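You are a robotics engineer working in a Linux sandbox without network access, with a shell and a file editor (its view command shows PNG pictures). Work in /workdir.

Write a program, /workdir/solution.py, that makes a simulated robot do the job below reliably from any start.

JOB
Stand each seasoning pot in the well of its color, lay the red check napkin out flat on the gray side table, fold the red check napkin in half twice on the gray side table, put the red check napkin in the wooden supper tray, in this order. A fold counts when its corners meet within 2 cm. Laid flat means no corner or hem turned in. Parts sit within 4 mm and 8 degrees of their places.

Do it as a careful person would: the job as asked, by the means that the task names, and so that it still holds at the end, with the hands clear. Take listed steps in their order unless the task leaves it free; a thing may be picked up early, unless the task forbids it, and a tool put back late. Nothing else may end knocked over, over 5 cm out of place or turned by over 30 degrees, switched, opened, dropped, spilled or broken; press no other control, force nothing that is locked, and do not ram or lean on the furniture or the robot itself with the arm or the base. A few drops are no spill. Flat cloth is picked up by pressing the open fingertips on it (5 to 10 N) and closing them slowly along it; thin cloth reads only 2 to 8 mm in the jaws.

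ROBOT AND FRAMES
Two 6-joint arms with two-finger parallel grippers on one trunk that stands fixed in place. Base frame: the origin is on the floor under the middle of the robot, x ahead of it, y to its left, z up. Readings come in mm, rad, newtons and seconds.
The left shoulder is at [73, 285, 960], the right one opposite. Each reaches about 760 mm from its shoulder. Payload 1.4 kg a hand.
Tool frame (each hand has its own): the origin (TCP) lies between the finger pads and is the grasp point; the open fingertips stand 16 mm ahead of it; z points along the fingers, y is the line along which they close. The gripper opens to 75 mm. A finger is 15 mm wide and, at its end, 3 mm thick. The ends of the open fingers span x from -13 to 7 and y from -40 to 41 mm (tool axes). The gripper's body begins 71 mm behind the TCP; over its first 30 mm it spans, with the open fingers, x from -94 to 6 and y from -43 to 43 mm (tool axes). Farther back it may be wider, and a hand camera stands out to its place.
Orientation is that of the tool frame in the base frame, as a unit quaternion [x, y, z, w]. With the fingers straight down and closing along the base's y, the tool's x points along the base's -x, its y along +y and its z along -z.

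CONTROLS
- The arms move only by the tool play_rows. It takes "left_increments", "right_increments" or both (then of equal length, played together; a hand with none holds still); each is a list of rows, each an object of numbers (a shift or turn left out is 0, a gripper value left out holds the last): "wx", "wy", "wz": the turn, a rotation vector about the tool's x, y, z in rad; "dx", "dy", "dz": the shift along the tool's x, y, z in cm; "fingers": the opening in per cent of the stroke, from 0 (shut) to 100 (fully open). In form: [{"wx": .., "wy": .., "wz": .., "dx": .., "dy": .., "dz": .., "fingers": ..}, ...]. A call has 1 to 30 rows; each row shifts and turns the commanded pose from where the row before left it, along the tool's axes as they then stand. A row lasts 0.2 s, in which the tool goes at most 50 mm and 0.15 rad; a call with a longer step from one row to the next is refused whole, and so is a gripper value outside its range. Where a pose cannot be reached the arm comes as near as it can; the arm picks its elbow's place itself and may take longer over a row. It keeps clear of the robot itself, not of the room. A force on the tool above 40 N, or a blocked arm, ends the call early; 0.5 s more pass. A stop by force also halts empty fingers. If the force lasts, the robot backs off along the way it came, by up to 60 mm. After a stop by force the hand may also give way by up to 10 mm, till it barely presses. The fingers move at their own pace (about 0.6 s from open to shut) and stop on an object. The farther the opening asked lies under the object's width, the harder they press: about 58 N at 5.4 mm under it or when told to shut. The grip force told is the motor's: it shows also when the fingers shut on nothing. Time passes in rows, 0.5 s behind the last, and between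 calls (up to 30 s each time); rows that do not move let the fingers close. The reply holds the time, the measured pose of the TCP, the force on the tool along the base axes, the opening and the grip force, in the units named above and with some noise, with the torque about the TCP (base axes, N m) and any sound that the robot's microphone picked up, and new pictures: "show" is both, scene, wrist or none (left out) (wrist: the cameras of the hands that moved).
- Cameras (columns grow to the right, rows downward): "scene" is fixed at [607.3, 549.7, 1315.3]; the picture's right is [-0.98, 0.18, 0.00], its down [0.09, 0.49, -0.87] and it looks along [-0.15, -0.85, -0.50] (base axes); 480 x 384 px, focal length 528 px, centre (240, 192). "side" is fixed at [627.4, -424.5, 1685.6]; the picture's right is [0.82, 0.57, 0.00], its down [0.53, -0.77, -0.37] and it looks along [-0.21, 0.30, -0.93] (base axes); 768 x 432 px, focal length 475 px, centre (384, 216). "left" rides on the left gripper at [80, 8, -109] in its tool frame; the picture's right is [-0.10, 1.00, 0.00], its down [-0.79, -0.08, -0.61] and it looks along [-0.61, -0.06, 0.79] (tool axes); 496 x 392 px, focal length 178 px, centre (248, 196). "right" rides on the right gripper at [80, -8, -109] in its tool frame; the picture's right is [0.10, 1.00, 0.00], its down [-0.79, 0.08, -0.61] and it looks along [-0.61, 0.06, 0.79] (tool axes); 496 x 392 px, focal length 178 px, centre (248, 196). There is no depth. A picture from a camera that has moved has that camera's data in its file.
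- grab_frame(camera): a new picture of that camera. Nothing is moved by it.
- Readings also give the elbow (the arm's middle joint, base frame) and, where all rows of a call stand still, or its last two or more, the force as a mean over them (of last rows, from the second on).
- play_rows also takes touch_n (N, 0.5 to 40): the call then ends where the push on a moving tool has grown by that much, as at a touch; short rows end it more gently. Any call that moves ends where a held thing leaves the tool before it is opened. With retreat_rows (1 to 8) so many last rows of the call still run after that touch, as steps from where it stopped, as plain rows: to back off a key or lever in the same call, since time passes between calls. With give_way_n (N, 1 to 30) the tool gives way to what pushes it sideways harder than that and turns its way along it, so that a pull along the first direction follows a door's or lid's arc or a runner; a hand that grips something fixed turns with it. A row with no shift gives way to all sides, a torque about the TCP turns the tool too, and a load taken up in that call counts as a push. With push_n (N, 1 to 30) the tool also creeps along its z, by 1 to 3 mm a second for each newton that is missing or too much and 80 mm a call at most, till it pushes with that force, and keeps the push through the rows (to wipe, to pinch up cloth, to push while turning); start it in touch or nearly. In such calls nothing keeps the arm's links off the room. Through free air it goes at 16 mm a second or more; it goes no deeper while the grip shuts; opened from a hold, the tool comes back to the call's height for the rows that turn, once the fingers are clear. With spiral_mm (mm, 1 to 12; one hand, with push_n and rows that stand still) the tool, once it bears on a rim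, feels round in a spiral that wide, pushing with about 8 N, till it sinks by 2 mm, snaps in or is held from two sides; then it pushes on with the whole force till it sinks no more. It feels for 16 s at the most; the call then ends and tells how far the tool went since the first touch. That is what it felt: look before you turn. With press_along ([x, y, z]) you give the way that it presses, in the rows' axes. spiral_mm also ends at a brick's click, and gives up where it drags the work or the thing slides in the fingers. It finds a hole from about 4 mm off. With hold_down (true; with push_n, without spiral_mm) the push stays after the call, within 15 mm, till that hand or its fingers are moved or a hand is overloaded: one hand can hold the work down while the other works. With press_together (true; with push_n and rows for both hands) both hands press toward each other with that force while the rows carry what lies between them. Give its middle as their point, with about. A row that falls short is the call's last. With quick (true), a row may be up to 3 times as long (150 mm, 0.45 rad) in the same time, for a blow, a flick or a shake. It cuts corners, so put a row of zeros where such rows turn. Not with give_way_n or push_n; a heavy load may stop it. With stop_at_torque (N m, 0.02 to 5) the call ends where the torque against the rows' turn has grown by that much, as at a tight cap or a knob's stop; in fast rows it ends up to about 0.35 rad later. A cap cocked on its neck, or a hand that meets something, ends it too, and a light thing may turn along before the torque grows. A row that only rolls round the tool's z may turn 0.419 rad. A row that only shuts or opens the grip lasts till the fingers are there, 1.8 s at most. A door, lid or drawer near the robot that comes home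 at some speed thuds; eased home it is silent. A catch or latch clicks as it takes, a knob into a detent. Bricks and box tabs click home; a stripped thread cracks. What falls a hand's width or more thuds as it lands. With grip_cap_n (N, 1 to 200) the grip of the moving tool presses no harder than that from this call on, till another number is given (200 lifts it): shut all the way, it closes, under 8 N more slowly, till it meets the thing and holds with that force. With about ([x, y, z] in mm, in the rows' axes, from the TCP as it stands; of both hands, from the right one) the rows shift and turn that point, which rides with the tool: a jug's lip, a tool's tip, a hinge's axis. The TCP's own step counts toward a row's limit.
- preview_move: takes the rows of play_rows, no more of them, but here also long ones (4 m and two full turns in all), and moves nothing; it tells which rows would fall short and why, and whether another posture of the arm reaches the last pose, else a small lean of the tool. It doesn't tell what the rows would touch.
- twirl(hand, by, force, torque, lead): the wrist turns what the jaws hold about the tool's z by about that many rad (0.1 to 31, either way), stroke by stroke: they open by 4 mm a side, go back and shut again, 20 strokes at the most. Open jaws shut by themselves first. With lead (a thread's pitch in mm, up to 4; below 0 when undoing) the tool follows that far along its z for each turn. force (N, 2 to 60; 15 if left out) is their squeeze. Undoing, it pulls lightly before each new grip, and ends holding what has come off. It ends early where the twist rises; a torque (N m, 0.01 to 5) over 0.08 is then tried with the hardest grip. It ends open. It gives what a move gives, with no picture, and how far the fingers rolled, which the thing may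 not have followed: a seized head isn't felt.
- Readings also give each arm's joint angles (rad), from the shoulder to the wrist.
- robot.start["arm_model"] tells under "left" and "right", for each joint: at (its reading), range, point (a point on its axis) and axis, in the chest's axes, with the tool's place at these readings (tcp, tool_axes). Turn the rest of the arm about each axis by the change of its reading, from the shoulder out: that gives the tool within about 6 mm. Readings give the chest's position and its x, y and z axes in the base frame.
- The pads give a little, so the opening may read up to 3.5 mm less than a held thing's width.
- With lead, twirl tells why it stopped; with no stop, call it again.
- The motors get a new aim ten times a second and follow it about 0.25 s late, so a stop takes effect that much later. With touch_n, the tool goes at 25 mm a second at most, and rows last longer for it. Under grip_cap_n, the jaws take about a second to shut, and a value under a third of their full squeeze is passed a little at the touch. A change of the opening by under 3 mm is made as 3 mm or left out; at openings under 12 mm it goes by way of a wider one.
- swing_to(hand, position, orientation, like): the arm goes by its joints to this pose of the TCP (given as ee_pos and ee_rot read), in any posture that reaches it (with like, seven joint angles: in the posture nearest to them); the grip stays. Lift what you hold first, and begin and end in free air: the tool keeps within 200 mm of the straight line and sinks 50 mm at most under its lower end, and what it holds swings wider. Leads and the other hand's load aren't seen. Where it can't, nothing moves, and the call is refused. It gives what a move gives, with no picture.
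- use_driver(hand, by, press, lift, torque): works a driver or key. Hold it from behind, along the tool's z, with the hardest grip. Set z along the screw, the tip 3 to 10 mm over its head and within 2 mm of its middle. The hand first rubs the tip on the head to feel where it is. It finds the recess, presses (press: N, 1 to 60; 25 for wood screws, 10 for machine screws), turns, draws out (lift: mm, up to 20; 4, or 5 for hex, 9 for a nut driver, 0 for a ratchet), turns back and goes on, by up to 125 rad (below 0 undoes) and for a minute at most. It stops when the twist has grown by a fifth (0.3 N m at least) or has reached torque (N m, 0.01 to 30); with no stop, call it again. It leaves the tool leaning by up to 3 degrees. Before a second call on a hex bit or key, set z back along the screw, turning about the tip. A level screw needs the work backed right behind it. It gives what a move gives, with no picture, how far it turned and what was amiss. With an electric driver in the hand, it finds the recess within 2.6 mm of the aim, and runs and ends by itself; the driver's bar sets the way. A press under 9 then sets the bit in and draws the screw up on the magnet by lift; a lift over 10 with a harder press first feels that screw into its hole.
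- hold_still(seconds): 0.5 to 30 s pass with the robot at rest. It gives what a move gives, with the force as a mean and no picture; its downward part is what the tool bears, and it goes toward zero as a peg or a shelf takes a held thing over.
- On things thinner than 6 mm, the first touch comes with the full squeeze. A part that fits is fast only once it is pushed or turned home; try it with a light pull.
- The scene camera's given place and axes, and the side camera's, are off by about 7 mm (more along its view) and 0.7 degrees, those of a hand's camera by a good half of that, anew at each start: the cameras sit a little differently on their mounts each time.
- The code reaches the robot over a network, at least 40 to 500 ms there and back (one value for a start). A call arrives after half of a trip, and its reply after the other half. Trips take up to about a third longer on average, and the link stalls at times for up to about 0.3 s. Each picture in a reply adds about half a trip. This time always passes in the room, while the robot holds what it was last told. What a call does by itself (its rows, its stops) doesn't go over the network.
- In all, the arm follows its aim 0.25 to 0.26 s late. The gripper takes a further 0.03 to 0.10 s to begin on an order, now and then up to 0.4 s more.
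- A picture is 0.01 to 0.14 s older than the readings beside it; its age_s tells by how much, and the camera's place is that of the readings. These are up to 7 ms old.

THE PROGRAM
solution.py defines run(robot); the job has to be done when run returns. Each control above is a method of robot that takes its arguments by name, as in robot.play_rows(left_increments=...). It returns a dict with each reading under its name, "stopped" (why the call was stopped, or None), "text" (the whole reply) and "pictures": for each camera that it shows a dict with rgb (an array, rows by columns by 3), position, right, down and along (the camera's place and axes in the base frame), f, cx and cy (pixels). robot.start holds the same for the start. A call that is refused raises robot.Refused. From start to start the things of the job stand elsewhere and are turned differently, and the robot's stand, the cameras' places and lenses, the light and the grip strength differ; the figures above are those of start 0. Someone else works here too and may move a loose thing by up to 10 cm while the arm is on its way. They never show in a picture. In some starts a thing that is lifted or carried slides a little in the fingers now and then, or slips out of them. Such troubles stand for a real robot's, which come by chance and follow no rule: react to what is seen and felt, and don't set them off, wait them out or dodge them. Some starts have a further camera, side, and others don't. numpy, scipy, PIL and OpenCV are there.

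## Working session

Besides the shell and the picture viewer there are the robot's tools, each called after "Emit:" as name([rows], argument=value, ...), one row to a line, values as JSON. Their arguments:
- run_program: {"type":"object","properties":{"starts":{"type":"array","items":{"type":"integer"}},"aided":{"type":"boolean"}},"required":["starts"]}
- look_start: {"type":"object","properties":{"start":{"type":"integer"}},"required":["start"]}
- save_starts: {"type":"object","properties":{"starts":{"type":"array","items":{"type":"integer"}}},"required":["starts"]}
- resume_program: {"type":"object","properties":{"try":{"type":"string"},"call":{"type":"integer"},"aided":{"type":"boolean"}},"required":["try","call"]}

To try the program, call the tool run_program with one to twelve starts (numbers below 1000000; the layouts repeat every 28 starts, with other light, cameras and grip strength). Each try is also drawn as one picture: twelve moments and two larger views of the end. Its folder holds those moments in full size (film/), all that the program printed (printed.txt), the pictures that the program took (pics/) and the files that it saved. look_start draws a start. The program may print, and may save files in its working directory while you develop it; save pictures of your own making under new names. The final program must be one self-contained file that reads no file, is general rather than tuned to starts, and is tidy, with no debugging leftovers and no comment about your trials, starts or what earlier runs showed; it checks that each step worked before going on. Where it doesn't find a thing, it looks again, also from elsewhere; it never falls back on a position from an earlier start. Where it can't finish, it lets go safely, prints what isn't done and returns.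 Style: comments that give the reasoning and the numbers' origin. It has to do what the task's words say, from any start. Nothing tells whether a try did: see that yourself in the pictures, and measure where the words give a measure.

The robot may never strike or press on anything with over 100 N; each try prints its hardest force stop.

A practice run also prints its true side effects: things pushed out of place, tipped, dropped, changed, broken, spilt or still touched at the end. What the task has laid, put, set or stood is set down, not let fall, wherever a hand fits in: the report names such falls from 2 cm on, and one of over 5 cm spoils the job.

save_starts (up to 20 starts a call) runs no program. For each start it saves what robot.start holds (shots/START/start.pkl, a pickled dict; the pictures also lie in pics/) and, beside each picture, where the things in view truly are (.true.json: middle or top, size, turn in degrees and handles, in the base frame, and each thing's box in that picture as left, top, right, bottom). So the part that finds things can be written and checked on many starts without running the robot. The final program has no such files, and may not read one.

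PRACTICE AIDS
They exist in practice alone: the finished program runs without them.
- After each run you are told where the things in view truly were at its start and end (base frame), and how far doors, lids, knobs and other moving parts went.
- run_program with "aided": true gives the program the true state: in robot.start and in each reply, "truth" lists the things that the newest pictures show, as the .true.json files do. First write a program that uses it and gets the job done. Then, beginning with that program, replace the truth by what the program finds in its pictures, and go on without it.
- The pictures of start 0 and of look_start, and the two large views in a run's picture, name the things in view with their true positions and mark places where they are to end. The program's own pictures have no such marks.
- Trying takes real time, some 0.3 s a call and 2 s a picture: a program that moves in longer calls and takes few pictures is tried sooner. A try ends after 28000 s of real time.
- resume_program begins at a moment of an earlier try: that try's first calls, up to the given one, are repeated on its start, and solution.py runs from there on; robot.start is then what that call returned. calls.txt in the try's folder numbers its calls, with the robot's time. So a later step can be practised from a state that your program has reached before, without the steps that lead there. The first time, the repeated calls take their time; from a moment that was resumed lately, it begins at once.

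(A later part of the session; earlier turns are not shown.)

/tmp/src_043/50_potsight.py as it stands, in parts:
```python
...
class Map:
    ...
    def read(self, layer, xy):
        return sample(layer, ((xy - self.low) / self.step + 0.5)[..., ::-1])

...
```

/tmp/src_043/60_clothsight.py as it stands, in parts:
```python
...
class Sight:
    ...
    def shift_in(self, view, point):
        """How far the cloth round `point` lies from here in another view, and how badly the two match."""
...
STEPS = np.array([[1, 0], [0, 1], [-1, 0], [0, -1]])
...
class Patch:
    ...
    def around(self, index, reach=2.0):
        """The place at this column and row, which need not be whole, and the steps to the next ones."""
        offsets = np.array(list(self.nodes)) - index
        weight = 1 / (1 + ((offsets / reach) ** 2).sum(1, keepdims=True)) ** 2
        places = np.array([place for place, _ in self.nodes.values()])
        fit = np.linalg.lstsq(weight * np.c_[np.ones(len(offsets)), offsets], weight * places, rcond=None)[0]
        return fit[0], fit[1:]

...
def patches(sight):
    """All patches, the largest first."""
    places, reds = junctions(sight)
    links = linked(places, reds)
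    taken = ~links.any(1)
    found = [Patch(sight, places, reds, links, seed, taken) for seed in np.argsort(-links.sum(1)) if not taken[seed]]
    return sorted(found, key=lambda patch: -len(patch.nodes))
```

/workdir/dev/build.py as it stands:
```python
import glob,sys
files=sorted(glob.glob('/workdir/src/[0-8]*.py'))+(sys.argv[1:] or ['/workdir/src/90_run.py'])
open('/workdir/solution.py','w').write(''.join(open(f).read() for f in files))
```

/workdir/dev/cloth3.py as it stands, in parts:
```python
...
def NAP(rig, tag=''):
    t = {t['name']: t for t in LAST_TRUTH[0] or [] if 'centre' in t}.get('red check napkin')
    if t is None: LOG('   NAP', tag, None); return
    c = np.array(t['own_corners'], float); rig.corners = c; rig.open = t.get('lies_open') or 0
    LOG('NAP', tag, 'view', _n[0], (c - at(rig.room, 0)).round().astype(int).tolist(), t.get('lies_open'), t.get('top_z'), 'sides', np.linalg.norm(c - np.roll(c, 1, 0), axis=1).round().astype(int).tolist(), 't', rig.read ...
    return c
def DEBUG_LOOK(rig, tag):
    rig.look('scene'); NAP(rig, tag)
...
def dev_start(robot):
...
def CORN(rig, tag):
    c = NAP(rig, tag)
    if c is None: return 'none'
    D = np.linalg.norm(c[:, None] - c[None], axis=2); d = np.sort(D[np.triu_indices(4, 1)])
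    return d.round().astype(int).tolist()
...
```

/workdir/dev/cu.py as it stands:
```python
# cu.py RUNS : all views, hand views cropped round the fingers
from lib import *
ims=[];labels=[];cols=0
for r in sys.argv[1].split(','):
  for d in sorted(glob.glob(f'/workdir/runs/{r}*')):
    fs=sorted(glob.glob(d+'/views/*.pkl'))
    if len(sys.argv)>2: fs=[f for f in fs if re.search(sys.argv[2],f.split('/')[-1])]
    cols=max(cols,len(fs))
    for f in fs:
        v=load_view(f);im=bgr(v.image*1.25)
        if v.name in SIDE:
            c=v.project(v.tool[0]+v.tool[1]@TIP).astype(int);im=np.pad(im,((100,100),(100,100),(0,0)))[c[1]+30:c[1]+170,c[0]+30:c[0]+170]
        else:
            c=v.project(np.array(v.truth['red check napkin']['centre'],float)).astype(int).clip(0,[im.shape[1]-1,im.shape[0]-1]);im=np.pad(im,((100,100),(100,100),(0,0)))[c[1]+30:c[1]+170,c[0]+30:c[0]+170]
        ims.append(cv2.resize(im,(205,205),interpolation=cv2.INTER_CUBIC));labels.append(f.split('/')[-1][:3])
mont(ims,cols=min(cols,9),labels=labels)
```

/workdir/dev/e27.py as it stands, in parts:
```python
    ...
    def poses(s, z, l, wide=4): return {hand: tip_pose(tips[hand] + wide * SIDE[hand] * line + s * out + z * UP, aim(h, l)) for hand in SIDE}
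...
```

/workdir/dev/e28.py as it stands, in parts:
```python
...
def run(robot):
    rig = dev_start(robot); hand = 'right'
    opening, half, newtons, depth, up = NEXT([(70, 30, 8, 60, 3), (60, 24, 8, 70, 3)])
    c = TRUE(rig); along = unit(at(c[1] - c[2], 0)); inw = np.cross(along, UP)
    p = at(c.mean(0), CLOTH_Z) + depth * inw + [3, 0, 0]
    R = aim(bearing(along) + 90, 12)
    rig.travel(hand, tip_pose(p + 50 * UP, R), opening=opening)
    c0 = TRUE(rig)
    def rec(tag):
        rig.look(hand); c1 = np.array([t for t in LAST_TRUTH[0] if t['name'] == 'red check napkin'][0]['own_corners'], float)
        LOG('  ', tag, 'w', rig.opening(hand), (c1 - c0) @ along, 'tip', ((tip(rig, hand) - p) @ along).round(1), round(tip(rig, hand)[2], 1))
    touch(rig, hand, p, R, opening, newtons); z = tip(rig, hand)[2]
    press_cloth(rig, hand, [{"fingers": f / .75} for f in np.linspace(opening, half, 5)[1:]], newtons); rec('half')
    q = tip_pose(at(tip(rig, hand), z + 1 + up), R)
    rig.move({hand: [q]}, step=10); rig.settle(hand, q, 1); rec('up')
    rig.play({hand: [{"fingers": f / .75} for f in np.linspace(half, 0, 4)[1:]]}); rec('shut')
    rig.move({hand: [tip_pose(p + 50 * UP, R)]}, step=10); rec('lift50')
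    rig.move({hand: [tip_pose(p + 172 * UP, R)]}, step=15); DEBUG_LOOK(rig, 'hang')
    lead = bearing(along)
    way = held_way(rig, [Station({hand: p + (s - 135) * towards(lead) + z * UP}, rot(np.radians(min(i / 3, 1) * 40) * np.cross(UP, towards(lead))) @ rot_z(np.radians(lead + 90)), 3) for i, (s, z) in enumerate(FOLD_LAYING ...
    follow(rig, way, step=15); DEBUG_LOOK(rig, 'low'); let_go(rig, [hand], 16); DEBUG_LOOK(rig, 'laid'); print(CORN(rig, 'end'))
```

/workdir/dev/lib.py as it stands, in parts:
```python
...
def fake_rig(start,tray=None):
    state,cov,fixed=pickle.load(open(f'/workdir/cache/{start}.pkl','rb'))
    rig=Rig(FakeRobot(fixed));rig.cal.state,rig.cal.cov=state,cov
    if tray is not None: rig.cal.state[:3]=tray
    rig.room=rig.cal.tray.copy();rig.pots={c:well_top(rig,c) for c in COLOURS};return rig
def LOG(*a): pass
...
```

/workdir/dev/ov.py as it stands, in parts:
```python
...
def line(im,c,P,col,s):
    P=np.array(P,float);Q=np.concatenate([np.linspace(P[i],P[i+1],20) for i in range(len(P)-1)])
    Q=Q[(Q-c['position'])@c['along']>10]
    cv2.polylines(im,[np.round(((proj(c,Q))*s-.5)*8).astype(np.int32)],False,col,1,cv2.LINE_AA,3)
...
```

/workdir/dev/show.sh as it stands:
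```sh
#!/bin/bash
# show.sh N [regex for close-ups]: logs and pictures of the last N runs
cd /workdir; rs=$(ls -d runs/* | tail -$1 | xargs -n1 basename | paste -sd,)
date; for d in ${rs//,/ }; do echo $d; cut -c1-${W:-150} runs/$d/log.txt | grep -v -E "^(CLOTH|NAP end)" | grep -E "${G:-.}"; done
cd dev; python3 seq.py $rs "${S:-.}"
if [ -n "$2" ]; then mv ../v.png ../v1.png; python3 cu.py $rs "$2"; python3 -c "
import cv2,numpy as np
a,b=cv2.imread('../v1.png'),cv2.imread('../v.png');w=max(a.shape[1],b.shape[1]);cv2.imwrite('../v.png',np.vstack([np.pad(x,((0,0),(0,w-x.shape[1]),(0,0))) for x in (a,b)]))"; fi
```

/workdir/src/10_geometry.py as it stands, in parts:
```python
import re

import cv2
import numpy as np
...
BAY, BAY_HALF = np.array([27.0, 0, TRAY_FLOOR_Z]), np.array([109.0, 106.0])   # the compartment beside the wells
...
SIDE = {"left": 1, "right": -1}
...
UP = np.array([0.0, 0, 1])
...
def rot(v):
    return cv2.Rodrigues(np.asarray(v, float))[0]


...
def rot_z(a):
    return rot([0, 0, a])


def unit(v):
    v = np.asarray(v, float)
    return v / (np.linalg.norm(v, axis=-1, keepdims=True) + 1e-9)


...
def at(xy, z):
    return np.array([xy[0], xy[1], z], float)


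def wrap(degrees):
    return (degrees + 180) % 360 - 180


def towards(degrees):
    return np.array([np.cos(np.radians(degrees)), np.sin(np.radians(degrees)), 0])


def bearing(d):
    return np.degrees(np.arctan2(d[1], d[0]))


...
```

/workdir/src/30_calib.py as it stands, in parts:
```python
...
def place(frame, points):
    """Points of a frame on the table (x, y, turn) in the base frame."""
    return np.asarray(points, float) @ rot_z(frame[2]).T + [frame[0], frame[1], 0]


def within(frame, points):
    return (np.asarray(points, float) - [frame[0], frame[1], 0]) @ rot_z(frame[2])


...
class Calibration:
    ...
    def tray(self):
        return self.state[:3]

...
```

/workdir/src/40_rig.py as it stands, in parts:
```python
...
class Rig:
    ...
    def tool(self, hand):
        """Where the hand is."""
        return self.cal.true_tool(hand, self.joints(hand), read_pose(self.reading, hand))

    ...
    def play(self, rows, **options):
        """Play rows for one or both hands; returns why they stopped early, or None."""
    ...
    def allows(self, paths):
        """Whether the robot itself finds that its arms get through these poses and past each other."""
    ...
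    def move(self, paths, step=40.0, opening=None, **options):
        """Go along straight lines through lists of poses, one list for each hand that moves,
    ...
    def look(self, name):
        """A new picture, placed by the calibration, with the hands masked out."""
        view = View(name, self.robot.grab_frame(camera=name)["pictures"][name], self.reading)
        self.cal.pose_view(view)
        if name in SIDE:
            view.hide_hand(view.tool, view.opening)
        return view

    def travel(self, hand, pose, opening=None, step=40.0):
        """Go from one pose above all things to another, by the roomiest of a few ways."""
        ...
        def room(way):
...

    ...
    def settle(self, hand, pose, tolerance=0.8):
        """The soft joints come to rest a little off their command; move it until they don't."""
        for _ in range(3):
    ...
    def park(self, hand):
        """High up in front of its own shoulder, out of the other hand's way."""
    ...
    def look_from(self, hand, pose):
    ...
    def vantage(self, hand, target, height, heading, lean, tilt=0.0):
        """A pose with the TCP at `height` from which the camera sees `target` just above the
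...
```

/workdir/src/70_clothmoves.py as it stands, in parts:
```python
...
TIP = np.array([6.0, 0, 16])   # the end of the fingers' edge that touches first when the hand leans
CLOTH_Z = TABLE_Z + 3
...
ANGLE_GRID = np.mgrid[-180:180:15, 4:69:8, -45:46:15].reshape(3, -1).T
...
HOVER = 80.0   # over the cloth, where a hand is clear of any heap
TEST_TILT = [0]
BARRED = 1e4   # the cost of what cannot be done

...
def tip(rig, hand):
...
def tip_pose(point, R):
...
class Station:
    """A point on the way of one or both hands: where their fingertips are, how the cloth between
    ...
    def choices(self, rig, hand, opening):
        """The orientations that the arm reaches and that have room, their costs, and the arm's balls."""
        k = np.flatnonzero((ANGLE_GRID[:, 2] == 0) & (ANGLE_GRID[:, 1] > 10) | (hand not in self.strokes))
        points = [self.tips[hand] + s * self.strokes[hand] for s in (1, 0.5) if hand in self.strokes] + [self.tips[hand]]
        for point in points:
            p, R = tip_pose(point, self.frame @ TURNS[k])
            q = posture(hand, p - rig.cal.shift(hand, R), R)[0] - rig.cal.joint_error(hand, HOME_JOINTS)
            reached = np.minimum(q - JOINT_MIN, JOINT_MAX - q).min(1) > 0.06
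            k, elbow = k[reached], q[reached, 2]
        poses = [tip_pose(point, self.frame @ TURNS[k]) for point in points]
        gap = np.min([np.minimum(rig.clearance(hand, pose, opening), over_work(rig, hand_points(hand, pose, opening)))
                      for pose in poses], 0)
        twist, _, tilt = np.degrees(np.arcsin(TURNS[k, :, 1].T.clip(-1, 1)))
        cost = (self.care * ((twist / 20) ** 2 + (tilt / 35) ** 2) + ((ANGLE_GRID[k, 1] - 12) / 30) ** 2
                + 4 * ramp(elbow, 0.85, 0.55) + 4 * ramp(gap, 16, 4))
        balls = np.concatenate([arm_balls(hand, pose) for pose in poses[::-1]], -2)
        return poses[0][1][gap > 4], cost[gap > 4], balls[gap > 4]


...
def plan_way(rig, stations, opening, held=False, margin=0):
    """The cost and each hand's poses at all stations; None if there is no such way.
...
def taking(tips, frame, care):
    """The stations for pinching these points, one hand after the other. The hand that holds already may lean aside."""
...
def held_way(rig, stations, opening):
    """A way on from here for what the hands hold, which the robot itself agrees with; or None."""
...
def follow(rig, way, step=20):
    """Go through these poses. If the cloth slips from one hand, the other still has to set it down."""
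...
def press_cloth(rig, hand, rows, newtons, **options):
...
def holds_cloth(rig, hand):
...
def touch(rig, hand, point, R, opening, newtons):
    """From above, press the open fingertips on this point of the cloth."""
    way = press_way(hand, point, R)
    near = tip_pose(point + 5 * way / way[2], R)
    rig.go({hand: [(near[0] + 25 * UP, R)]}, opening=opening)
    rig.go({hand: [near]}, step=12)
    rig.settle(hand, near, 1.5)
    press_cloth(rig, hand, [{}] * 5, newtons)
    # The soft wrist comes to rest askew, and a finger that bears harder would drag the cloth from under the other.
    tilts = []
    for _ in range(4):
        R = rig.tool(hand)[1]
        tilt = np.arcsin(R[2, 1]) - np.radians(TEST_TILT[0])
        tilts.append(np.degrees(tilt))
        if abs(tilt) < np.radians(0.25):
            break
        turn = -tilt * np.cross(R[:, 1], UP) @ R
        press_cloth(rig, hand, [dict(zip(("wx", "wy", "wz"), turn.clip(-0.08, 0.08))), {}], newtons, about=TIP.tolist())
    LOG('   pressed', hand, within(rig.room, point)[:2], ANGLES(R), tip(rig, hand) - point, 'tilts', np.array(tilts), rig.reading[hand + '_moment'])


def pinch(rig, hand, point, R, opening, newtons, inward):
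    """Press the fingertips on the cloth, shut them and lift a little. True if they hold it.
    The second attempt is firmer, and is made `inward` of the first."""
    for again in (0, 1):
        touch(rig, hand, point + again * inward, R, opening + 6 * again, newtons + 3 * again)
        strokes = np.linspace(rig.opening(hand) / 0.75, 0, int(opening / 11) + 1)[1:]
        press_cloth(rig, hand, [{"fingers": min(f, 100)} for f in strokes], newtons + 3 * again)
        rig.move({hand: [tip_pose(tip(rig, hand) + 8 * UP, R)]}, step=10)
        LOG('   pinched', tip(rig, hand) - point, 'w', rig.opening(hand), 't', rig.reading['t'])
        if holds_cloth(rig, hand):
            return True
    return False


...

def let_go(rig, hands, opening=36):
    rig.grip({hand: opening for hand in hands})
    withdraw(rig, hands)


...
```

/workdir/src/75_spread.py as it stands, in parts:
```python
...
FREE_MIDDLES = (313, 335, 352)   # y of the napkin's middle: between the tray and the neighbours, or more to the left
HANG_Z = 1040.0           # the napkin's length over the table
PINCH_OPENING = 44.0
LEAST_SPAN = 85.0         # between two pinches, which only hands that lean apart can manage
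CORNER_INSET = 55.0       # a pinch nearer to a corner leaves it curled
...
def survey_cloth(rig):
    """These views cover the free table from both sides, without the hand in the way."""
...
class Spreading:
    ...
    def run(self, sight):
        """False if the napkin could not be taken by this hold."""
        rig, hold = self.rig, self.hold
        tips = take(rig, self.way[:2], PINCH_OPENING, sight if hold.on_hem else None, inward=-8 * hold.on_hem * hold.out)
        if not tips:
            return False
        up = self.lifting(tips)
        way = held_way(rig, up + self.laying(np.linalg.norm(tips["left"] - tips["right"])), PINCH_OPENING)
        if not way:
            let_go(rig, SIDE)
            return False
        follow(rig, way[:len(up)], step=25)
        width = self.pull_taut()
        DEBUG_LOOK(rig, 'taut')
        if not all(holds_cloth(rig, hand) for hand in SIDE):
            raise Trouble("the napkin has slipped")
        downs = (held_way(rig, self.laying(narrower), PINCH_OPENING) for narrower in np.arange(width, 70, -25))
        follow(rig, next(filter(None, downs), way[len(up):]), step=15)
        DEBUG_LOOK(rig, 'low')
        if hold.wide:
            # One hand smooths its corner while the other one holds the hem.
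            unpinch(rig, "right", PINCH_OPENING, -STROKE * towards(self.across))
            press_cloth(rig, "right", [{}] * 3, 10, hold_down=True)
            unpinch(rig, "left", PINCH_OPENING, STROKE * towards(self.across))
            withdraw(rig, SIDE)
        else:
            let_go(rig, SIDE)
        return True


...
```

Emit:
resume_program(try="045_start14", call=251, aided=true)

```text
start 14: the program ran to its end; ended at 463 s after 66 calls; force stops 0; side effects: none; picture: runs/062_start14/film.png
truly, at the start (base frame, mm): white seasoning pot middle [334.0, -475.0, 768.0], turned -69.0 degrees; black seasoning pot middle [338.0, -347.0, 768.0], turned -173.0 degrees; red seasoning pot middle [334.0, -549.0, 768.0], turned 158.0 degrees; green seasoning pot middle [379.0, -143.0, 768.0], turned 14.0 degrees; red check napkin middle [581.0, -80.0, 759.0], its own corners [[501.0, -68.0, 741.0], [528.0, -169.0, 741.0], [662.0, -115.0, 741.0], [571.0, 34.0, 765.0]], 28% lying open; gray side table top [485.0, 15.0, 740.0], turned -90.0 degrees; wooden supper tray top [557.0, -430.0, 745.0], turned -90.0 degrees; piston ring middle [420.0, 120.0, 744.0], turned -90.0 degrees; roll of ground lamb middle [510.0, 117.0, 777.0], turned -90.0 degrees; hand wheel middle [347.0, 235.0, 747.0], turned -90.0 degrees; piston middle [425.0, 205.0, 757.0], turned -90.0 degrees; wooden supper tray middle [530.0, -430.0, 752.0], turned -90.0 degrees; small ceramic coaster middle [510.0, 117.0, 743.0], turned 0.0 degrees; stuffer barrel middle [510.0, 199.0, 782.0], turned -90.0 degrees; stuffing nozzle middle [350.0, 332.0, 750.0], turned 0.0 degrees; stuffer base middle [473.0, 335.0, 820.0], turned -90.0 degrees
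truly, at the end (base frame, mm): white seasoning pot middle [419.0, -350.0, 774.0], turned -9.0 degrees; black seasoning pot middle [420.0, -403.0, 774.0], turned -173.0 degrees; red seasoning pot middle [418.0, -458.0, 774.0], turned -127.0 degrees; green seasoning pot middle [420.0, -511.0, 774.0], turned 14.0 degrees; red check napkin middle [401.0, -101.0, 742.0], its own corners [[460.0, -252.0, 741.0], [455.0, -243.0, 742.0], [483.0, 37.0, 744.0], [477.0, 41.0, 741.0]], 51% lying open; gray side table top [485.0, 15.0, 740.0], turned -90.0 degrees; wooden supper tray top [557.0, -430.0, 745.0], turned -90.0 degrees; piston ring middle [420.0, 120.0, 744.0], turned -90.0 degrees; roll of ground lamb middle [510.0, 117.0, 777.0], turned -90.0 degrees; small ceramic coaster middle [510.0, 117.0, 743.0], turned 0.0 degrees; piston middle [425.0, 205.0, 757.0], turned -90.0 degrees; stuffer barrel middle [510.0, 199.0, 782.0], turned -90.0 degrees; hand wheel middle [347.0, 235.0, 747.0], turned -90.0 degrees; stuffing nozzle middle [350.0, 332.0, 750.0], turned 0.0 degrees; spindle middle [355.0, 440.0, 784.0], turned 0.0 degrees; spindle holder middle [355.0, 440.0, 755.0], turned -90.0 degrees
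```

```bash
cd /workdir; dev/show.sh 1
```

```text
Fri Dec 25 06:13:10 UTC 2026
062_start14
NUDGE 1.1 [8. 8.] z 743.4 tip [ 8.3  7.9 -1.8] top [4. 1. 1.] bottom [4. 2. 0.] far [0. 0. 0. 0.]
NUDGE 3 [-8.  8.] z 741.0 tip [-3.   4.   0.1] top [-1.  1.  0.] bottom [0. 1. 0.] far [0. 0. 0. 0.]
NUDGE 6 [8. 8.] z 740.2 tip [3.8 4.  0.3] top [4. 2. 0.] bottom [5. 2. 0.] far [0. 2. 0. 2.]
NUDGE 0 [10.  0.] z 741.0 tip [ 7.1  0.1 -0. ] top [ 8. -1.  1.] bottom [7. 0. 0.] far [-1.  0. -1.  1.]
NUDGE 0 [ 0. 10.] z 740.9 tip [0.3 6.7 0.2] top [ 1.  5. -1.] bottom [1. 5. 0.] far [1. 4. 2. 4.]
NUDGE 2 [ 0. 12.] z 741.6 tip [-0.8  9.1 -0.4] top [1. 7. 0.] bottom [1. 6. 0.] far [3. 6. 2. 7.]
NUDGE 2 [12.  0.] z 741.6 tip [ 8.7  0.5 -0.2] top [9. 0. 0.] bottom [9. 1. 0.] far [-1.  1. -1.  1.]
NAP laid view 1 [[-72, 182, 741], [-77, 191, 742], [-49, 471, 744], [-55, 475, 741]] 0.51 754.0 sides [293, 10, 281, 8] t 463.1 real 101 call 0
```

```bash
cd /workdir; echo 0 > cache/counter; sed -i 's/NEXT(\[.*\])/NEXT([(72, 26, 8, 55, 12), (62, 26, 8, 45, 8)])/; s/np.linspace(half, 0, 4)/np.linspace(half, 0, 8)/' dev/e28.py; python3 dev/build.py dev/devtools.py dev/cloth3.py dev/e28.py
```

```text
(no output)
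```

Emit:
resume_program(try="045_start14", call=251, aided=true)

```text
start 14: the program ran to its end; ended at 440 s after 30 calls; force stops 0; side effects: none; picture: runs/063_start14/film.png
truly, at the start (base frame, mm): white seasoning pot middle [334.0, -475.0, 768.0], turned -69.0 degrees; black seasoning pot middle [338.0, -347.0, 768.0], turned -173.0 degrees; red seasoning pot middle [334.0, -549.0, 768.0], turned 158.0 degrees; green seasoning pot middle [379.0, -143.0, 768.0], turned 14.0 degrees; red check napkin middle [581.0, -80.0, 759.0], its own corners [[501.0, -68.0, 741.0], [528.0, -169.0, 741.0], [662.0, -115.0, 741.0], [571.0, 34.0, 765.0]], 28% lying open; gray side table top [485.0, 15.0, 740.0], turned -90.0 degrees; wooden supper tray top [557.0, -430.0, 745.0], turned -90.0 degrees; piston ring middle [420.0, 120.0, 744.0], turned -90.0 degrees; roll of ground lamb middle [510.0, 117.0, 777.0], turned -90.0 degrees; hand wheel middle [347.0, 235.0, 747.0], turned -90.0 degrees; piston middle [425.0, 205.0, 757.0], turned -90.0 degrees; wooden supper tray middle [530.0, -430.0, 752.0], turned -90.0 degrees; small ceramic coaster middle [510.0, 117.0, 743.0], turned 0.0 degrees; stuffer barrel middle [510.0, 199.0, 782.0], turned -90.0 degrees; stuffing nozzle middle [350.0, 332.0, 750.0], turned 0.0 degrees; stuffer base middle [473.0, 335.0, 820.0], turned -90.0 degrees
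truly, at the end (base frame, mm): white seasoning pot middle [419.0, -350.0, 774.0], turned -9.0 degrees; black seasoning pot middle [420.0, -403.0, 774.0], turned -173.0 degrees; red seasoning pot middle [418.0, -458.0, 774.0], turned -127.0 degrees; green seasoning pot middle [420.0, -511.0, 774.0], turned 14.0 degrees; red check napkin middle [398.0, -132.0, 746.0], its own corners [[476.0, -72.0, 741.0], [463.0, -85.0, 745.0], [477.0, -77.0, 745.0], [464.0, -71.0, 745.0]], 26% lying open; gray side table top [485.0, 15.0, 740.0], turned -90.0 degrees; wooden supper tray top [557.0, -430.0, 745.0], turned -90.0 degrees; wooden supper tray middle [530.0, -430.0, 752.0], turned -90.0 degrees; stuffing nozzle middle [350.0, 332.0, 750.0], turned 0.0 degrees; spindle middle [355.0, 440.0, 784.0], turned 0.0 degrees; hand wheel middle [347.0, 235.0, 747.0], turned -90.0 degrees; spindle holder middle [355.0, 440.0, 755.0], turned -90.0 degrees; brass nut middle [333.0, 507.0, 747.0], turned 0.0 degrees; piston ring middle [420.0, 120.0, 744.0], turned -90.0 degrees; roll of ground lamb middle [510.0, 117.0, 777.0], turned -90.0 degrees; piston middle [425.0, 205.0, 757.0], turned -90.0 degrees
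[6, 13, 14, 14, 16, 19]
```

Emit:
resume_program(try="045_start14", call=251, aided=true)

```text
start 14: the program ran to its end; ended at 441 s after 27 calls; force stops 0; side effects: none; picture: runs/064_start14/film.png
truly, at the start (base frame, mm): white seasoning pot middle [334.0, -475.0, 768.0], turned -69.0 degrees; black seasoning pot middle [338.0, -347.0, 768.0], turned -173.0 degrees; red seasoning pot middle [334.0, -549.0, 768.0], turned 158.0 degrees; green seasoning pot middle [379.0, -143.0, 768.0], turned 14.0 degrees; red check napkin middle [581.0, -80.0, 759.0], its own corners [[501.0, -68.0, 741.0], [528.0, -169.0, 741.0], [662.0, -115.0, 741.0], [571.0, 34.0, 765.0]], 28% lying open; gray side table top [485.0, 15.0, 740.0], turned -90.0 degrees; wooden supper tray top [557.0, -430.0, 745.0], turned -90.0 degrees; piston ring middle [420.0, 120.0, 744.0], turned -90.0 degrees; roll of ground lamb middle [510.0, 117.0, 777.0], turned -90.0 degrees; hand wheel middle [347.0, 235.0, 747.0], turned -90.0 degrees; piston middle [425.0, 205.0, 757.0], turned -90.0 degrees; wooden supper tray middle [530.0, -430.0, 752.0], turned -90.0 degrees; small ceramic coaster middle [510.0, 117.0, 743.0], turned 0.0 degrees; stuffer barrel middle [510.0, 199.0, 782.0], turned -90.0 degrees; stuffing nozzle middle [350.0, 332.0, 750.0], turned 0.0 degrees; stuffer base middle [473.0, 335.0, 820.0], turned -90.0 degrees
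truly, at the end (base frame, mm): white seasoning pot middle [419.0, -350.0, 774.0], turned -9.0 degrees; black seasoning pot middle [420.0, -403.0, 774.0], turned -173.0 degrees; red seasoning pot middle [418.0, -458.0, 774.0], turned -127.0 degrees; green seasoning pot middle [420.0, -511.0, 774.0], turned 14.0 degrees; red check napkin middle [408.0, -123.0, 747.0], its own corners [[486.0, -69.0, 741.0], [480.0, -81.0, 742.0], [487.0, -86.0, 761.0], [479.0, -67.0, 742.0]], 25% lying open; gray side table top [485.0, 15.0, 740.0], turned -90.0 degrees; wooden supper tray top [557.0, -430.0, 745.0], turned -90.0 degrees; wooden supper tray middle [530.0, -430.0, 752.0], turned -90.0 degrees; stuffing nozzle middle [350.0, 332.0, 750.0], turned 0.0 degrees; spindle middle [355.0, 440.0, 784.0], turned 0.0 degrees; hand wheel middle [347.0, 235.0, 747.0], turned -90.0 degrees; spindle holder middle [355.0, 440.0, 755.0], turned -90.0 degrees; brass nut middle [333.0, 507.0, 747.0], turned 0.0 degrees; piston ring middle [420.0, 120.0, 744.0], turned -90.0 degrees; roll of ground lamb middle [510.0, 117.0, 777.0], turned -90.0 degrees; piston middle [425.0, 205.0, 757.0], turned -90.0 degrees
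[7, 13, 14, 21, 26, 28]
```

```bash
cd /workdir; dev/show.sh 2; cd dev; python3 cu.py 063,064
```

```text
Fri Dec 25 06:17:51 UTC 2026
063_start14
SPEC 0
   pressed right [-128.2  316.7] (-2, 12) [-1.2  1.7 -3.7] tilts [0.6 0.3 0. ] [0.26, 0.02, -0.01]
   half w 24.6 [-29.4 -29.4  24.7  24.7] tip -3.2 739.3
   up w 24.3 [-29.4 -29.4  25.7  25.6] tip -3.8 752.7
   shut w 2.4 [-35.3 -37.3  26.7  26.7] tip -3.5 753.2
   lift50 w 2.4 [-44.4 -45.3  48.6  48.6] tip 1.6 792.3
NAP hang view 5 [[-66, 325, 783], [-70, 319, 800], [-67, 350, 801], [-78, 324, 787]] 0.09 935.0 sides [13, 18, 31, 32] t 428.6 real 43 call 0
NAP low view 6 [[-57, 361, 741], [-69, 348, 745], [-56, 356, 745], [-68, 362, 746]] 0.24 772.0 sides [12, 18, 15, 13] t 436.9 real 63 call 0
NAP laid view 7 [[-56, 362, 741], [-69, 349, 745], [-55, 357, 745], [-68, 363, 745]] 0.26 758.0 sides [13, 19, 16, 14] t 439.8 real 69 call 0
064_start14
SPEC 1
   pressed right [-118.2  316.3] (-2, 12) [-0.   1.1 -3.6] tilts [0.5 0.2] [0.09, 0.04, 0.02]
   half w 25.8 [-22.3 -22.3  19.7  19.7] tip -1.9 739.5
   up w 25.8 [-22.3 -22.3  19.7  19.7] tip -1.6 748.2
   shut w 2.4 [-21.3 -21.3  25.6  19.7] tip -1.1 749.3
   lift50 w 2.4 [-40.6 -39.5  46.4  35.4] tip -0.0 793.3
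NAP hang view 5 [[-55, 305, 782], [-50, 303, 805], [-49, 323, 804], [-64, 311, 782]] 0.08 938.0 sides [11, 24, 20, 29] t 429.9 real 49 call 0
NAP low view 6 [[-46, 365, 741], [-52, 353, 742], [-46, 347, 762], [-54, 367, 742]] 0.24 774.0 sides [8, 13, 22, 29] t 438.1 real 68 call 0
NAP laid view 7 [[-46, 365, 741], [-52, 353, 742], [-45, 348, 761], [-53, 367, 742]] 0.25 764.0 sides [7, 13, 21, 28] t 441.1 real 74 call 0
```

View /workdir/v.png

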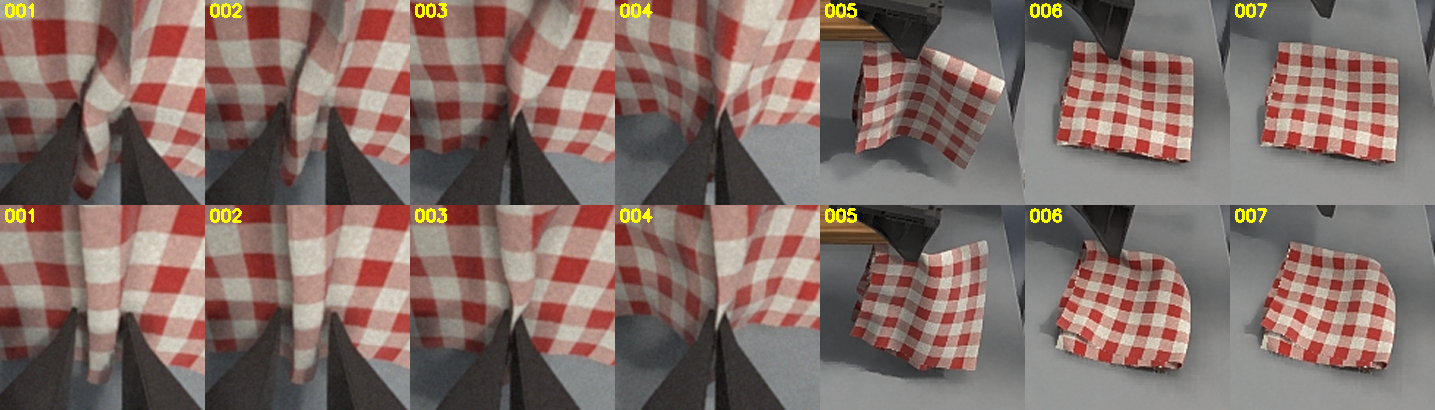

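```bash
cd /workdir; python3 - <<'E'
import re
p='src/70_clothmoves.py';s=open(p).read()
s=s.replace("TEST_TILT = [0]\n","").replace(" - np.radians(TEST_TILT[0])","")
a=s.index("def pinch(");b=s.index("def let_go(")
s=s[:a]+'''def closing(rig, hand, opening, stride):
    """Rows that close the fingers to this opening, by `stride` mm each."""
    start = min(rig.opening(hand), 75)
    return [{"fingers": mm / 0.75} for mm in np.linspace(start, opening, 2 + int(abs(start - opening) / stride))[1:]]


def pinch(rig, hand, point, R, inward=np.zeros(3)):
    """Press the fingertips on the cloth, shut them and lift a little. True if they hold it.
    The second attempt is firmer, and is made `inward` of the first."""
    for again in (0, 1):
        touch(rig, hand, point + again * inward, R, PINCH_OPENING + 6 * again, 6 + 3 * again)
        press_cloth(rig, hand, closing(rig, hand, 0, 12), 6 + 3 * again)
        rig.move({hand: [tip_pose(tip(rig, hand) + 8 * UP, R)]}, step=10)
        LOG('   pinched', tip(rig, hand) - point, 'w', rig.opening(hand), 't', rig.reading['t'])
        if holds_cloth(rig, hand):
            return True
    return False


def take_crest(rig, hand, point, R, opening=RIDGE_OPENING, narrow=25, height=13):
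    """Raise a ridge and take it by its crest. Shut any further on the table, one finger would
    slip before the other and the upper layer over the lower one, which would spoil a fold."""
    touch(rig, hand, point, R, opening, 8)
    press_cloth(rig, hand, closing(rig, hand, narrow, 12), 8)
    crest = tip_pose(tip(rig, hand) + height * UP, R)
    rig.move({hand: [crest]}, step=10)
    rig.settle(hand, crest, 1)
    rig.play({hand: closing(rig, hand, 0, 4)})
    LOG('   crest', tip(rig, hand) - point, 'w', rig.opening(hand), 't', rig.reading['t'])
    return holds_cloth(rig, hand)


def take(rig, way, opening, sight=None, grab=pinch):
    """Grab the cloth as planned by `taking`. With the `sight` that the plan rests on, each hand first looks
    from close by where its point really is. Returns the points taken; if one hand fails, both
    let go, and it returns None."""
    hands = list(way[-1])
    turns = {hand: poses[hand][1] for hand, poses in zip(hands, way)}
    points = {hand: poses[hand][0] + poses[hand][1] @ TIP for hand, poses in zip(hands, way)}
    for hand in hands[::-1] if sight else ():
        rig.travel(hand, tip_pose(points[hand] + HOVER * UP, turns[hand]), opening=opening)
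        shift, misfit = sight.shift_in(rig.look(hand), points[hand])
        LOG('   close', hand, shift[:2], round(misfit, 2))
        if misfit < 0.2:   # flat cloth matches to 0.05; what stands up does not match at all
            points[hand] = points[hand] + shift
        if hand != hands[0]:
            rig.park(hand)
    for i, hand in enumerate(hands):
        if i:
            follow(rig, [{hands[0]: tip_pose(points[hands[0]] + 10 * UP, way[1][hands[0]][1])}])
        rig.travel(hand, tip_pose(points[hand] + HOVER * UP, turns[hand]), opening=opening)
        if not (rig.allows({hand: [tip_pose(points[hand], turns[hand])]}) and grab(rig, hand, points[hand], turns[hand])):
            let_go(rig, hands[i::-1])
            return None
    return points


'''+s[b:]
s=s.replace("BARRED = 1e4","PINCH_OPENING, RIDGE_OPENING = 44.0, 73.0\nBARRED = 1e4")
open(p,'w').write(s)
p='src/75_spread.py';s=open(p).read()
s=s.replace("PINCH_OPENING = 44.0\n","")
s=s.replace("sight if hold.on_hem else None, inward=-8 * hold.on_hem * hold.out)","sight if hold.on_hem else None,\n                    partial(pinch, inward=-8 * hold.on_hem * hold.out))")
open(p,'w').write(s)
p='src/10_geometry.py';s=open(p).read()
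s=s.replace("import re\n","import re\nfrom functools import partial\n",1)
open(p,'w').write(s)
E
cat > src/80_fold.py <<'E'


# --------------------------------------------------------- folding the napkin
# A pinch across the line of a fold raises a ridge on it. Lifted by that, the napkin hangs in two
# equal halves, and it is laid down with the crease ahead, along this way (travel, height).
FOLD_LAYING = ((0, 165), (50, 142), (100, 122), (150, 85), (190, 35), (205, 9))
TRAY_LAYING = ((0, 165), (15, 135), (60, 115), (110, 80), (150, 35), (165, 9))


class Laying:
    """Taking a ridge of bearing `line` at `tips`, turning it by `turn`, and laying it down at `end`,
    going towards `lead`. The fingers tilt to point back along the cloth, which then need not bend."""

    def __init__(self, rig, tips, line, turn, end, lead, tilt=40, profile=FOLD_LAYING):
        self.rig, self.line, self.turn, self.lead, self.tilt = rig, line, turn, lead, tilt
        self.points = [end + (s - profile[-1][0]) * towards(lead) + z * UP for s, z in profile]
        first = plan_way(rig, taking(tips, rot_z(np.radians(line)), 10), RIDGE_OPENING)
        self.cost, self.way = first and plan_way(rig, taking(tips, rot_z(np.radians(line)), 10) + self.stations(tips), 20) or (BARRED, None)

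    def stations(self, tips):
        middle = sum(tips.values()) / len(tips)

        def station(point, turned, tilted):
            R = rot_z(np.radians(turned * self.turn))
            frame = rot(np.radians(tilted * self.tilt) * np.cross(UP, towards(self.lead))) @ R @ rot_z(np.radians(self.line))
            return Station({hand: point + R @ (p - middle) for hand, p in tips.items()}, frame, 3)

        up = [station(at(middle + s * (self.points[0] - middle), z), s, 0) for s, z in ((0, 830), (0, 912), (1 / 3, 918), (2 / 3, 918))]
        return up + [station(point, 1, min(i / 3, 1)) for i, point in enumerate(self.points)]

    def run(self, sight, grab=take_crest):
        rig, hands = self.rig, list(self.way[-1])
        LOG('   lay', round(self.cost), 'turn', round(self.turn), 'lead', round(self.lead), within(rig.room, self.points[-1])[:2])
        tips = take(rig, self.way[:len(hands)], RIDGE_OPENING, sight, grab)
        way = tips and held_way(rig, self.stations(tips), 20)
        if not way:
            if tips:
                let_go(rig, hands)
            return False
        follow(rig, way[:5], step=15)
        DEBUG_LOOK(rig, 'hang')
        follow(rig, way[5:], step=15)
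        LOG('   end', [int(np.degrees(np.arcsin(rig.tool(hand)[1][2, 1]))) for hand in hands])
        let_go(rig, hands, 16)
        return True


def best(layings):
    layings = sorted(layings, key=lambda laying: laying.cost)
    LOG('   costs', [round(laying.cost) for laying in layings])
    return layings[0] if layings and layings[0].way else None


def grid_frame(patch, heading):
    """The middle of a patch, its step that leads towards `heading`, and how many of them lead to its last line."""
    lines = patch.lines()
    middle = (lines[:2] - lines[2:]) / 2
    k = (STEPS @ patch.around(middle, 5)[1] @ towards(heading)[:2]).argmax()
    return middle, STEPS[k], (lines[k] + lines[k - 2]) / 2


def folding(rig, tips, line, lead, ends):
    """The best way to fold along the line of this bearing, so that the crease comes to one of the `ends`."""
    lead += np.degrees(rig.room[2])
    return best(Laying(rig, tips, line, wrap(2 * (lead + 90 - line)) / 2, place(rig.room, at(end, CLOTH_Z)), lead) for end in ends)


def first_fold(rig, sight):
    patch = sight.patches[0]
    middle, left, _ = grid_frame(patch, 90)
    tips = {hand: at(patch.around(middle + SIDE[hand] * 7 * left)[0], CLOTH_Z) for hand in SIDE}
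    LOG('FOLD1', patch.lines(), [within(rig.room, p)[:2] for p in tips.values()])
    laying = folding(rig, tips, bearing(tips["left"] - tips["right"]), 180, [(x, FREE_MIDDLES[0]) for x in (-205, -175)])
    return bool(laying) and laying.run(sight)


def second_fold(rig, sight, depth=3.0):
    patch = sight.patches[0]
    middle, out, half = grid_frame(patch, 0)
    point, steps = patch.around(middle + (half - depth) * out, 3)
    LOG('FOLD2', patch.lines(), within(rig.room, at(point, 0))[:2])
    x = within(rig.room, at(point, 0))[0]
    laying = folding(rig, {"right": at(point, CLOTH_Z + 1)}, bearing(out @ steps), -90, [(x, 225)])
    return bool(laying) and laying.run(sight)


def to_tray(rig, sight, bite=45, narrow=22, height=8):
    patch = sight.patches[0]
    middle, ahead, _ = grid_frame(patch, -90)
    point, steps = patch.around(middle, 3)
    out = unit(at(ahead @ steps, 0))
    edge = at(point, CLOTH_Z + 1) + out * (sight.read(sight.cloth, at(point, 0) + np.arange(120)[:, None] * out) > 0.5).sum()
    LOG('TRAY', patch.lines(), within(rig.room, edge)[:2])
    opening = bite + 12
    lead = -90 + np.degrees(rig.cal.tray[2])
    laying = best(Laying(rig, {"right": edge - (bite - opening / 2) * out}, bearing(out) + 90, wrap(lead - bearing(out)),
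                         place(rig.cal.tray, BAY + [0, -60, 4]), lead, tilt, TRAY_LAYING) for tilt in (25,))
    return bool(laying) and laying.run(sight, partial(take_crest, opening=opening, narrow=narrow, height=height))
E
cat > dev/e21.py <<'E'
CAL_RUN = '042'
def run(robot):
    rig = dev_start(robot)
    sight = survey_cloth(rig); NAP(rig, 'flat')
    print('f1', first_fold(rig, sight)); sight = survey_cloth(rig); print(CORN(rig, 'fold1'))
    print('f2', second_fold(rig, sight)); sight = survey_cloth(rig); print(CORN(rig, 'fold2'))
    print('tray', to_tray(rig, sight))
    rig.look_from('right', rig.vantage('right', place(rig.room, BAY), 930, 0, 0)); print(CORN(rig, 'tray'))
E
python3 dev/build.py dev/devtools.py dev/cloth3.py dev/e21.py
cat > dev/t36.py <<'E'
from lib import *
for st in (0,1,2,6,7,9,24,25):
    rig=fake_rig({0:8,9:26}.get(st,st));out=[]
    W=lambda x,y:place(rig.room,[x,y,CLOTH_Z])
    tips={h:W(-90,313+104*SIDE[h]) for h in SIDE}
    out.append([round(Laying(rig,tips,90,0,W(x,313),180).cost) for x in (-205,-175)])
    out.append([round(Laying(rig,{'right':W(x,313)},0,0,W(x,225),-90).cost) for x in (-125,-95)])
    out.append([round(Laying(rig,{'right':W(-130,240)},0,0,place(rig.room,BAY+[0,-60,4]),-90,t,TRAY_LAYING).cost) for t in (0,25)])
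    out.append([round(Laying(rig,{'right':W(-130,380)},0,0,place(rig.room,BAY+[0,60,4]),90,t,TRAY_LAYING).cost) for t in (0,25)])
    print(st,rig.room[:2].round(),out)
E
cd dev; python3 t36.py
```

```text
0 [ 580. -384.] [[12, 15], [2, 3], [2, 5], [5, 5]]
1 [ 532. -333.] [[5, 6], [3, 4], [0, 3], [2, 3]]
2 [ 534. -382.] [[6, 7], [2, 2], [1, 3], [3, 3]]
6 [ 484. -332.] [[8, 6], [2, 2], [0, 2], [1, 2]]
7 [ 533. -433.] [[7, 9], [1, 1], [1, 6], [4, 3]]
9 [ 532. -482.] [[13, 12], [1, 1], [1, 6], [4, 4]]
24 [ 584. -332.] [[8, 12], [4, 6], [3, 5], [5, 6]]
25 [ 583. -484.] [[17, 22], [1, 1], [7, 11], [8, 7]]
```

```bash
cd /workdir; python3 - <<'E'
p='src/70_clothmoves.py';s=open(p).read()
s=s.replace('''        k = np.flatnonzero((ANGLE_GRID[:, 2] == 0)''','''        opening = opening if hand in self.strokes else 25
        k = np.flatnonzero((ANGLE_GRID[:, 2] == 0)''')
open(p,'w').write(s)
p='src/80_fold.py';s=open(p).read()
s=s.replace('''        first = plan_way(rig, taking(tips, rot_z(np.radians(line)), 10), RIDGE_OPENING)
        self.cost, self.way = first and plan_way(rig, taking(tips, rot_z(np.radians(line)), 10) + self.stations(tips), 20) or (BARRED, None)''','''        self.cost, self.way = plan_way(rig, taking(tips, rot_z(np.radians(line)), 10) + self.stations(tips), RIDGE_OPENING) or (BARRED, None)''')
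open(p,'w').write(s)
E
python3 dev/build.py dev/devtools.py dev/cloth3.py dev/e21.py
```

```text
(no output)
```

Emit:
resume_program(try="042_start25", call=217, aided=true)

```text
start 25: the program ran to its end; ended at 524 s after 125 calls; force stops 0; side effects: none; picture: runs/065_start25/film.png
truly, at the start (base frame, mm): white seasoning pot middle [426.0, -249.0, 768.0], turned 69.0 degrees; black seasoning pot middle [496.0, -282.0, 768.0], turned 70.0 degrees; red seasoning pot middle [380.0, -528.0, 768.0], turned 55.0 degrees; green seasoning pot middle [381.0, -435.0, 768.0], turned 83.0 degrees; red check napkin middle [549.0, -175.0, 759.0], its own corners [[499.0, -199.0, 746.0], [566.0, -252.0, 741.0], [621.0, -195.0, 741.0], [548.0, -50.0, 741.0]], 23% lying open; gray side table top [535.0, -35.0, 740.0], turned -90.0 degrees; wooden supper tray top [607.0, -480.0, 745.0], turned -90.0 degrees; piston ring middle [470.0, 70.0, 744.0], turned -90.0 degrees; hand wheel middle [397.0, 185.0, 747.0], turned -90.0 degrees; piston middle [475.0, 155.0, 757.0], turned -90.0 degrees; roll of ground lamb middle [560.0, 67.0, 777.0], turned -90.0 degrees; small ceramic coaster middle [560.0, 67.0, 743.0], turned 0.0 degrees; stuffer barrel middle [560.0, 149.0, 782.0], turned -90.0 degrees; stuffing nozzle middle [400.0, 282.0, 750.0], turned 0.0 degrees; wooden supper tray middle [580.0, -480.0, 752.0], turned -90.0 degrees; stuffer base middle [523.0, 285.0, 820.0], turned -90.0 degrees
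truly, at the end (base frame, mm): white seasoning pot middle [470.0, -398.0, 774.0], turned 114.0 degrees; black seasoning pot middle [470.0, -452.0, 774.0], turned 115.0 degrees; red seasoning pot middle [469.0, -508.0, 774.0], turned 55.0 degrees; green seasoning pot middle [470.0, -560.0, 774.0], turned 97.0 degrees; red check napkin middle [619.0, -511.0, 763.0], its own corners [[507.0, -386.0, 752.0], [699.0, -534.0, 747.0], [668.0, -464.0, 747.0], [634.0, -454.0, 756.0]], 25% lying open; gray side table top [535.0, -35.0, 740.0], turned -90.0 degrees; wooden supper tray top [607.0, -480.0, 745.0], turned -90.0 degrees; wooden supper tray middle [580.0, -480.0, 752.0], turned -90.0 degrees; spindle middle [405.0, 390.0, 784.0], turned 0.0 degrees; stuffing nozzle middle [400.0, 282.0, 750.0], turned 0.0 degrees; spindle holder middle [405.0, 390.0, 755.0], turned -90.0 degrees; brass nut middle [383.0, 457.0, 747.0], turned 0.0 degrees; hand wheel middle [397.0, 185.0, 747.0], turned -90.0 degrees; stuffer base middle [523.0, 285.0, 820.0], turned -90.0 degrees; piston middle [475.0, 155.0, 757.0], turned -90.0 degrees; piston ring middle [470.0, 70.0, 744.0], turned -90.0 degrees
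f1 True
[25, 52, 262, 285, 287, 310]
f2 True
[44, 97, 113, 128, 143, 236]
tray True
[37, 77, 103, 144, 179, 242]
```

```bash
cd /workdir; dev/show.sh 1
```

```text
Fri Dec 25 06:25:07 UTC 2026
065_start25
NAP flat view 4 [[-218, 459, 741], [-228, 169, 741], [63, 162, 741], [77, 442, 744]] 0.97 751.0 sides [296, 290, 291, 280] t 323.2 real 14 call 0
FOLD1 [11 16  7  2] [array([-69.5, 412.7]), array([-79.3, 209. ])]
   costs [32, 37]
   lay 32 turn 3 lead 180 [-205.  313.]
   close right [-0.5 -5. ] 0.04
   close left [ 1.3 -2.3] 0.04
   pressed left [-68.1 410.3] (-78, 38) [-2.2 -4.3 -5.8] tilts [-0.] [-0.04, -0.06, 0.03]
   crest [ -1.1 -10.9   6.3] w 1.2 t 351.9
   pressed right [-79.8 204. ] (87, 12) [ 0.2 -0.3 -2.8] tilts [0.1] [-0.04, -0.4, 0.01]
   crest [ 5.1 -1.5 10.4] w 1.6 t 375.2
NAP hang view 7 [[-7, 472, 782], [-9, 192, 774], [-3, 171, 779], [5, 449, 748]] 0.1 913.0 sides [43, 280, 22, 280] t 380.1 real 87 call 0
   end [39, -39]
NAP fold1 view 11 [[-91, 475, 742], [-87, 190, 744], [-86, 165, 741], [-46, 449, 741]] 0.52 756.0 sides [52, 285, 25, 287] t 415.1 real 119 call 0
FOLD2 [12  8  6  1] [-120.5  317.5]
   costs [1]
   lay 1 turn 9 lead -90 [-120.5  225. ]
   close right [-0.5 -1.5] 0.02
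   pressed right [-121.  316.] (-9, 12) [-0.1  1.5 -2.5] tilts [ 0.7  0.3  0.3 -0.3] [0.35, -0.01, 0.05]
   crest [ 6.1  5.9 11.4] w 2.1 t 443.5
NAP hang view 13 [[-82, 459, 742], [-46, 239, 741], [-53, 417, 779], [-119, 465, 778]] 0.21 918.0 sides [52, 223, 182, 82] t 448.5 real 169 call 0
   end [39]
NAP fold2 view 17 [[-104, 450, 743], [-63, 218, 741], [-59, 346, 743], [-99, 355, 760]] 0.28 779.0 sides [97, 236, 128, 44] t 474.8 real 195 call 0
TRAY [2 4 2 2] [-181.5  289.9]
   costs [13]
   lay 13 turn 43 lead -90 [ 27. -60.]
   close right [  6. -13.] 0.24
   pressed right [-170.2  301.9] (-43, 12) [ 0.4 -0.  -3.5] tilts [-0.] [0.16, -0.17, 0.01]
   crest [6.4 5.7 4.4] w 3.7 t 502.0
NAP hang view 19 [[-21, 136, 750], [118, 72, 811], [88, 150, 828], [50, 149, 865]] 0.14 966.0 sides [136, 165, 85, 53] t 510.1 real 254 call 0
   end [-1]
NAP tray view 20 [[-77, 96, 752], [115, -52, 747], [84, 18, 747], [50, 28, 756]] 0.25 811.0 sides [144, 242, 77, 37] t 523.4 real 277 call 0
```

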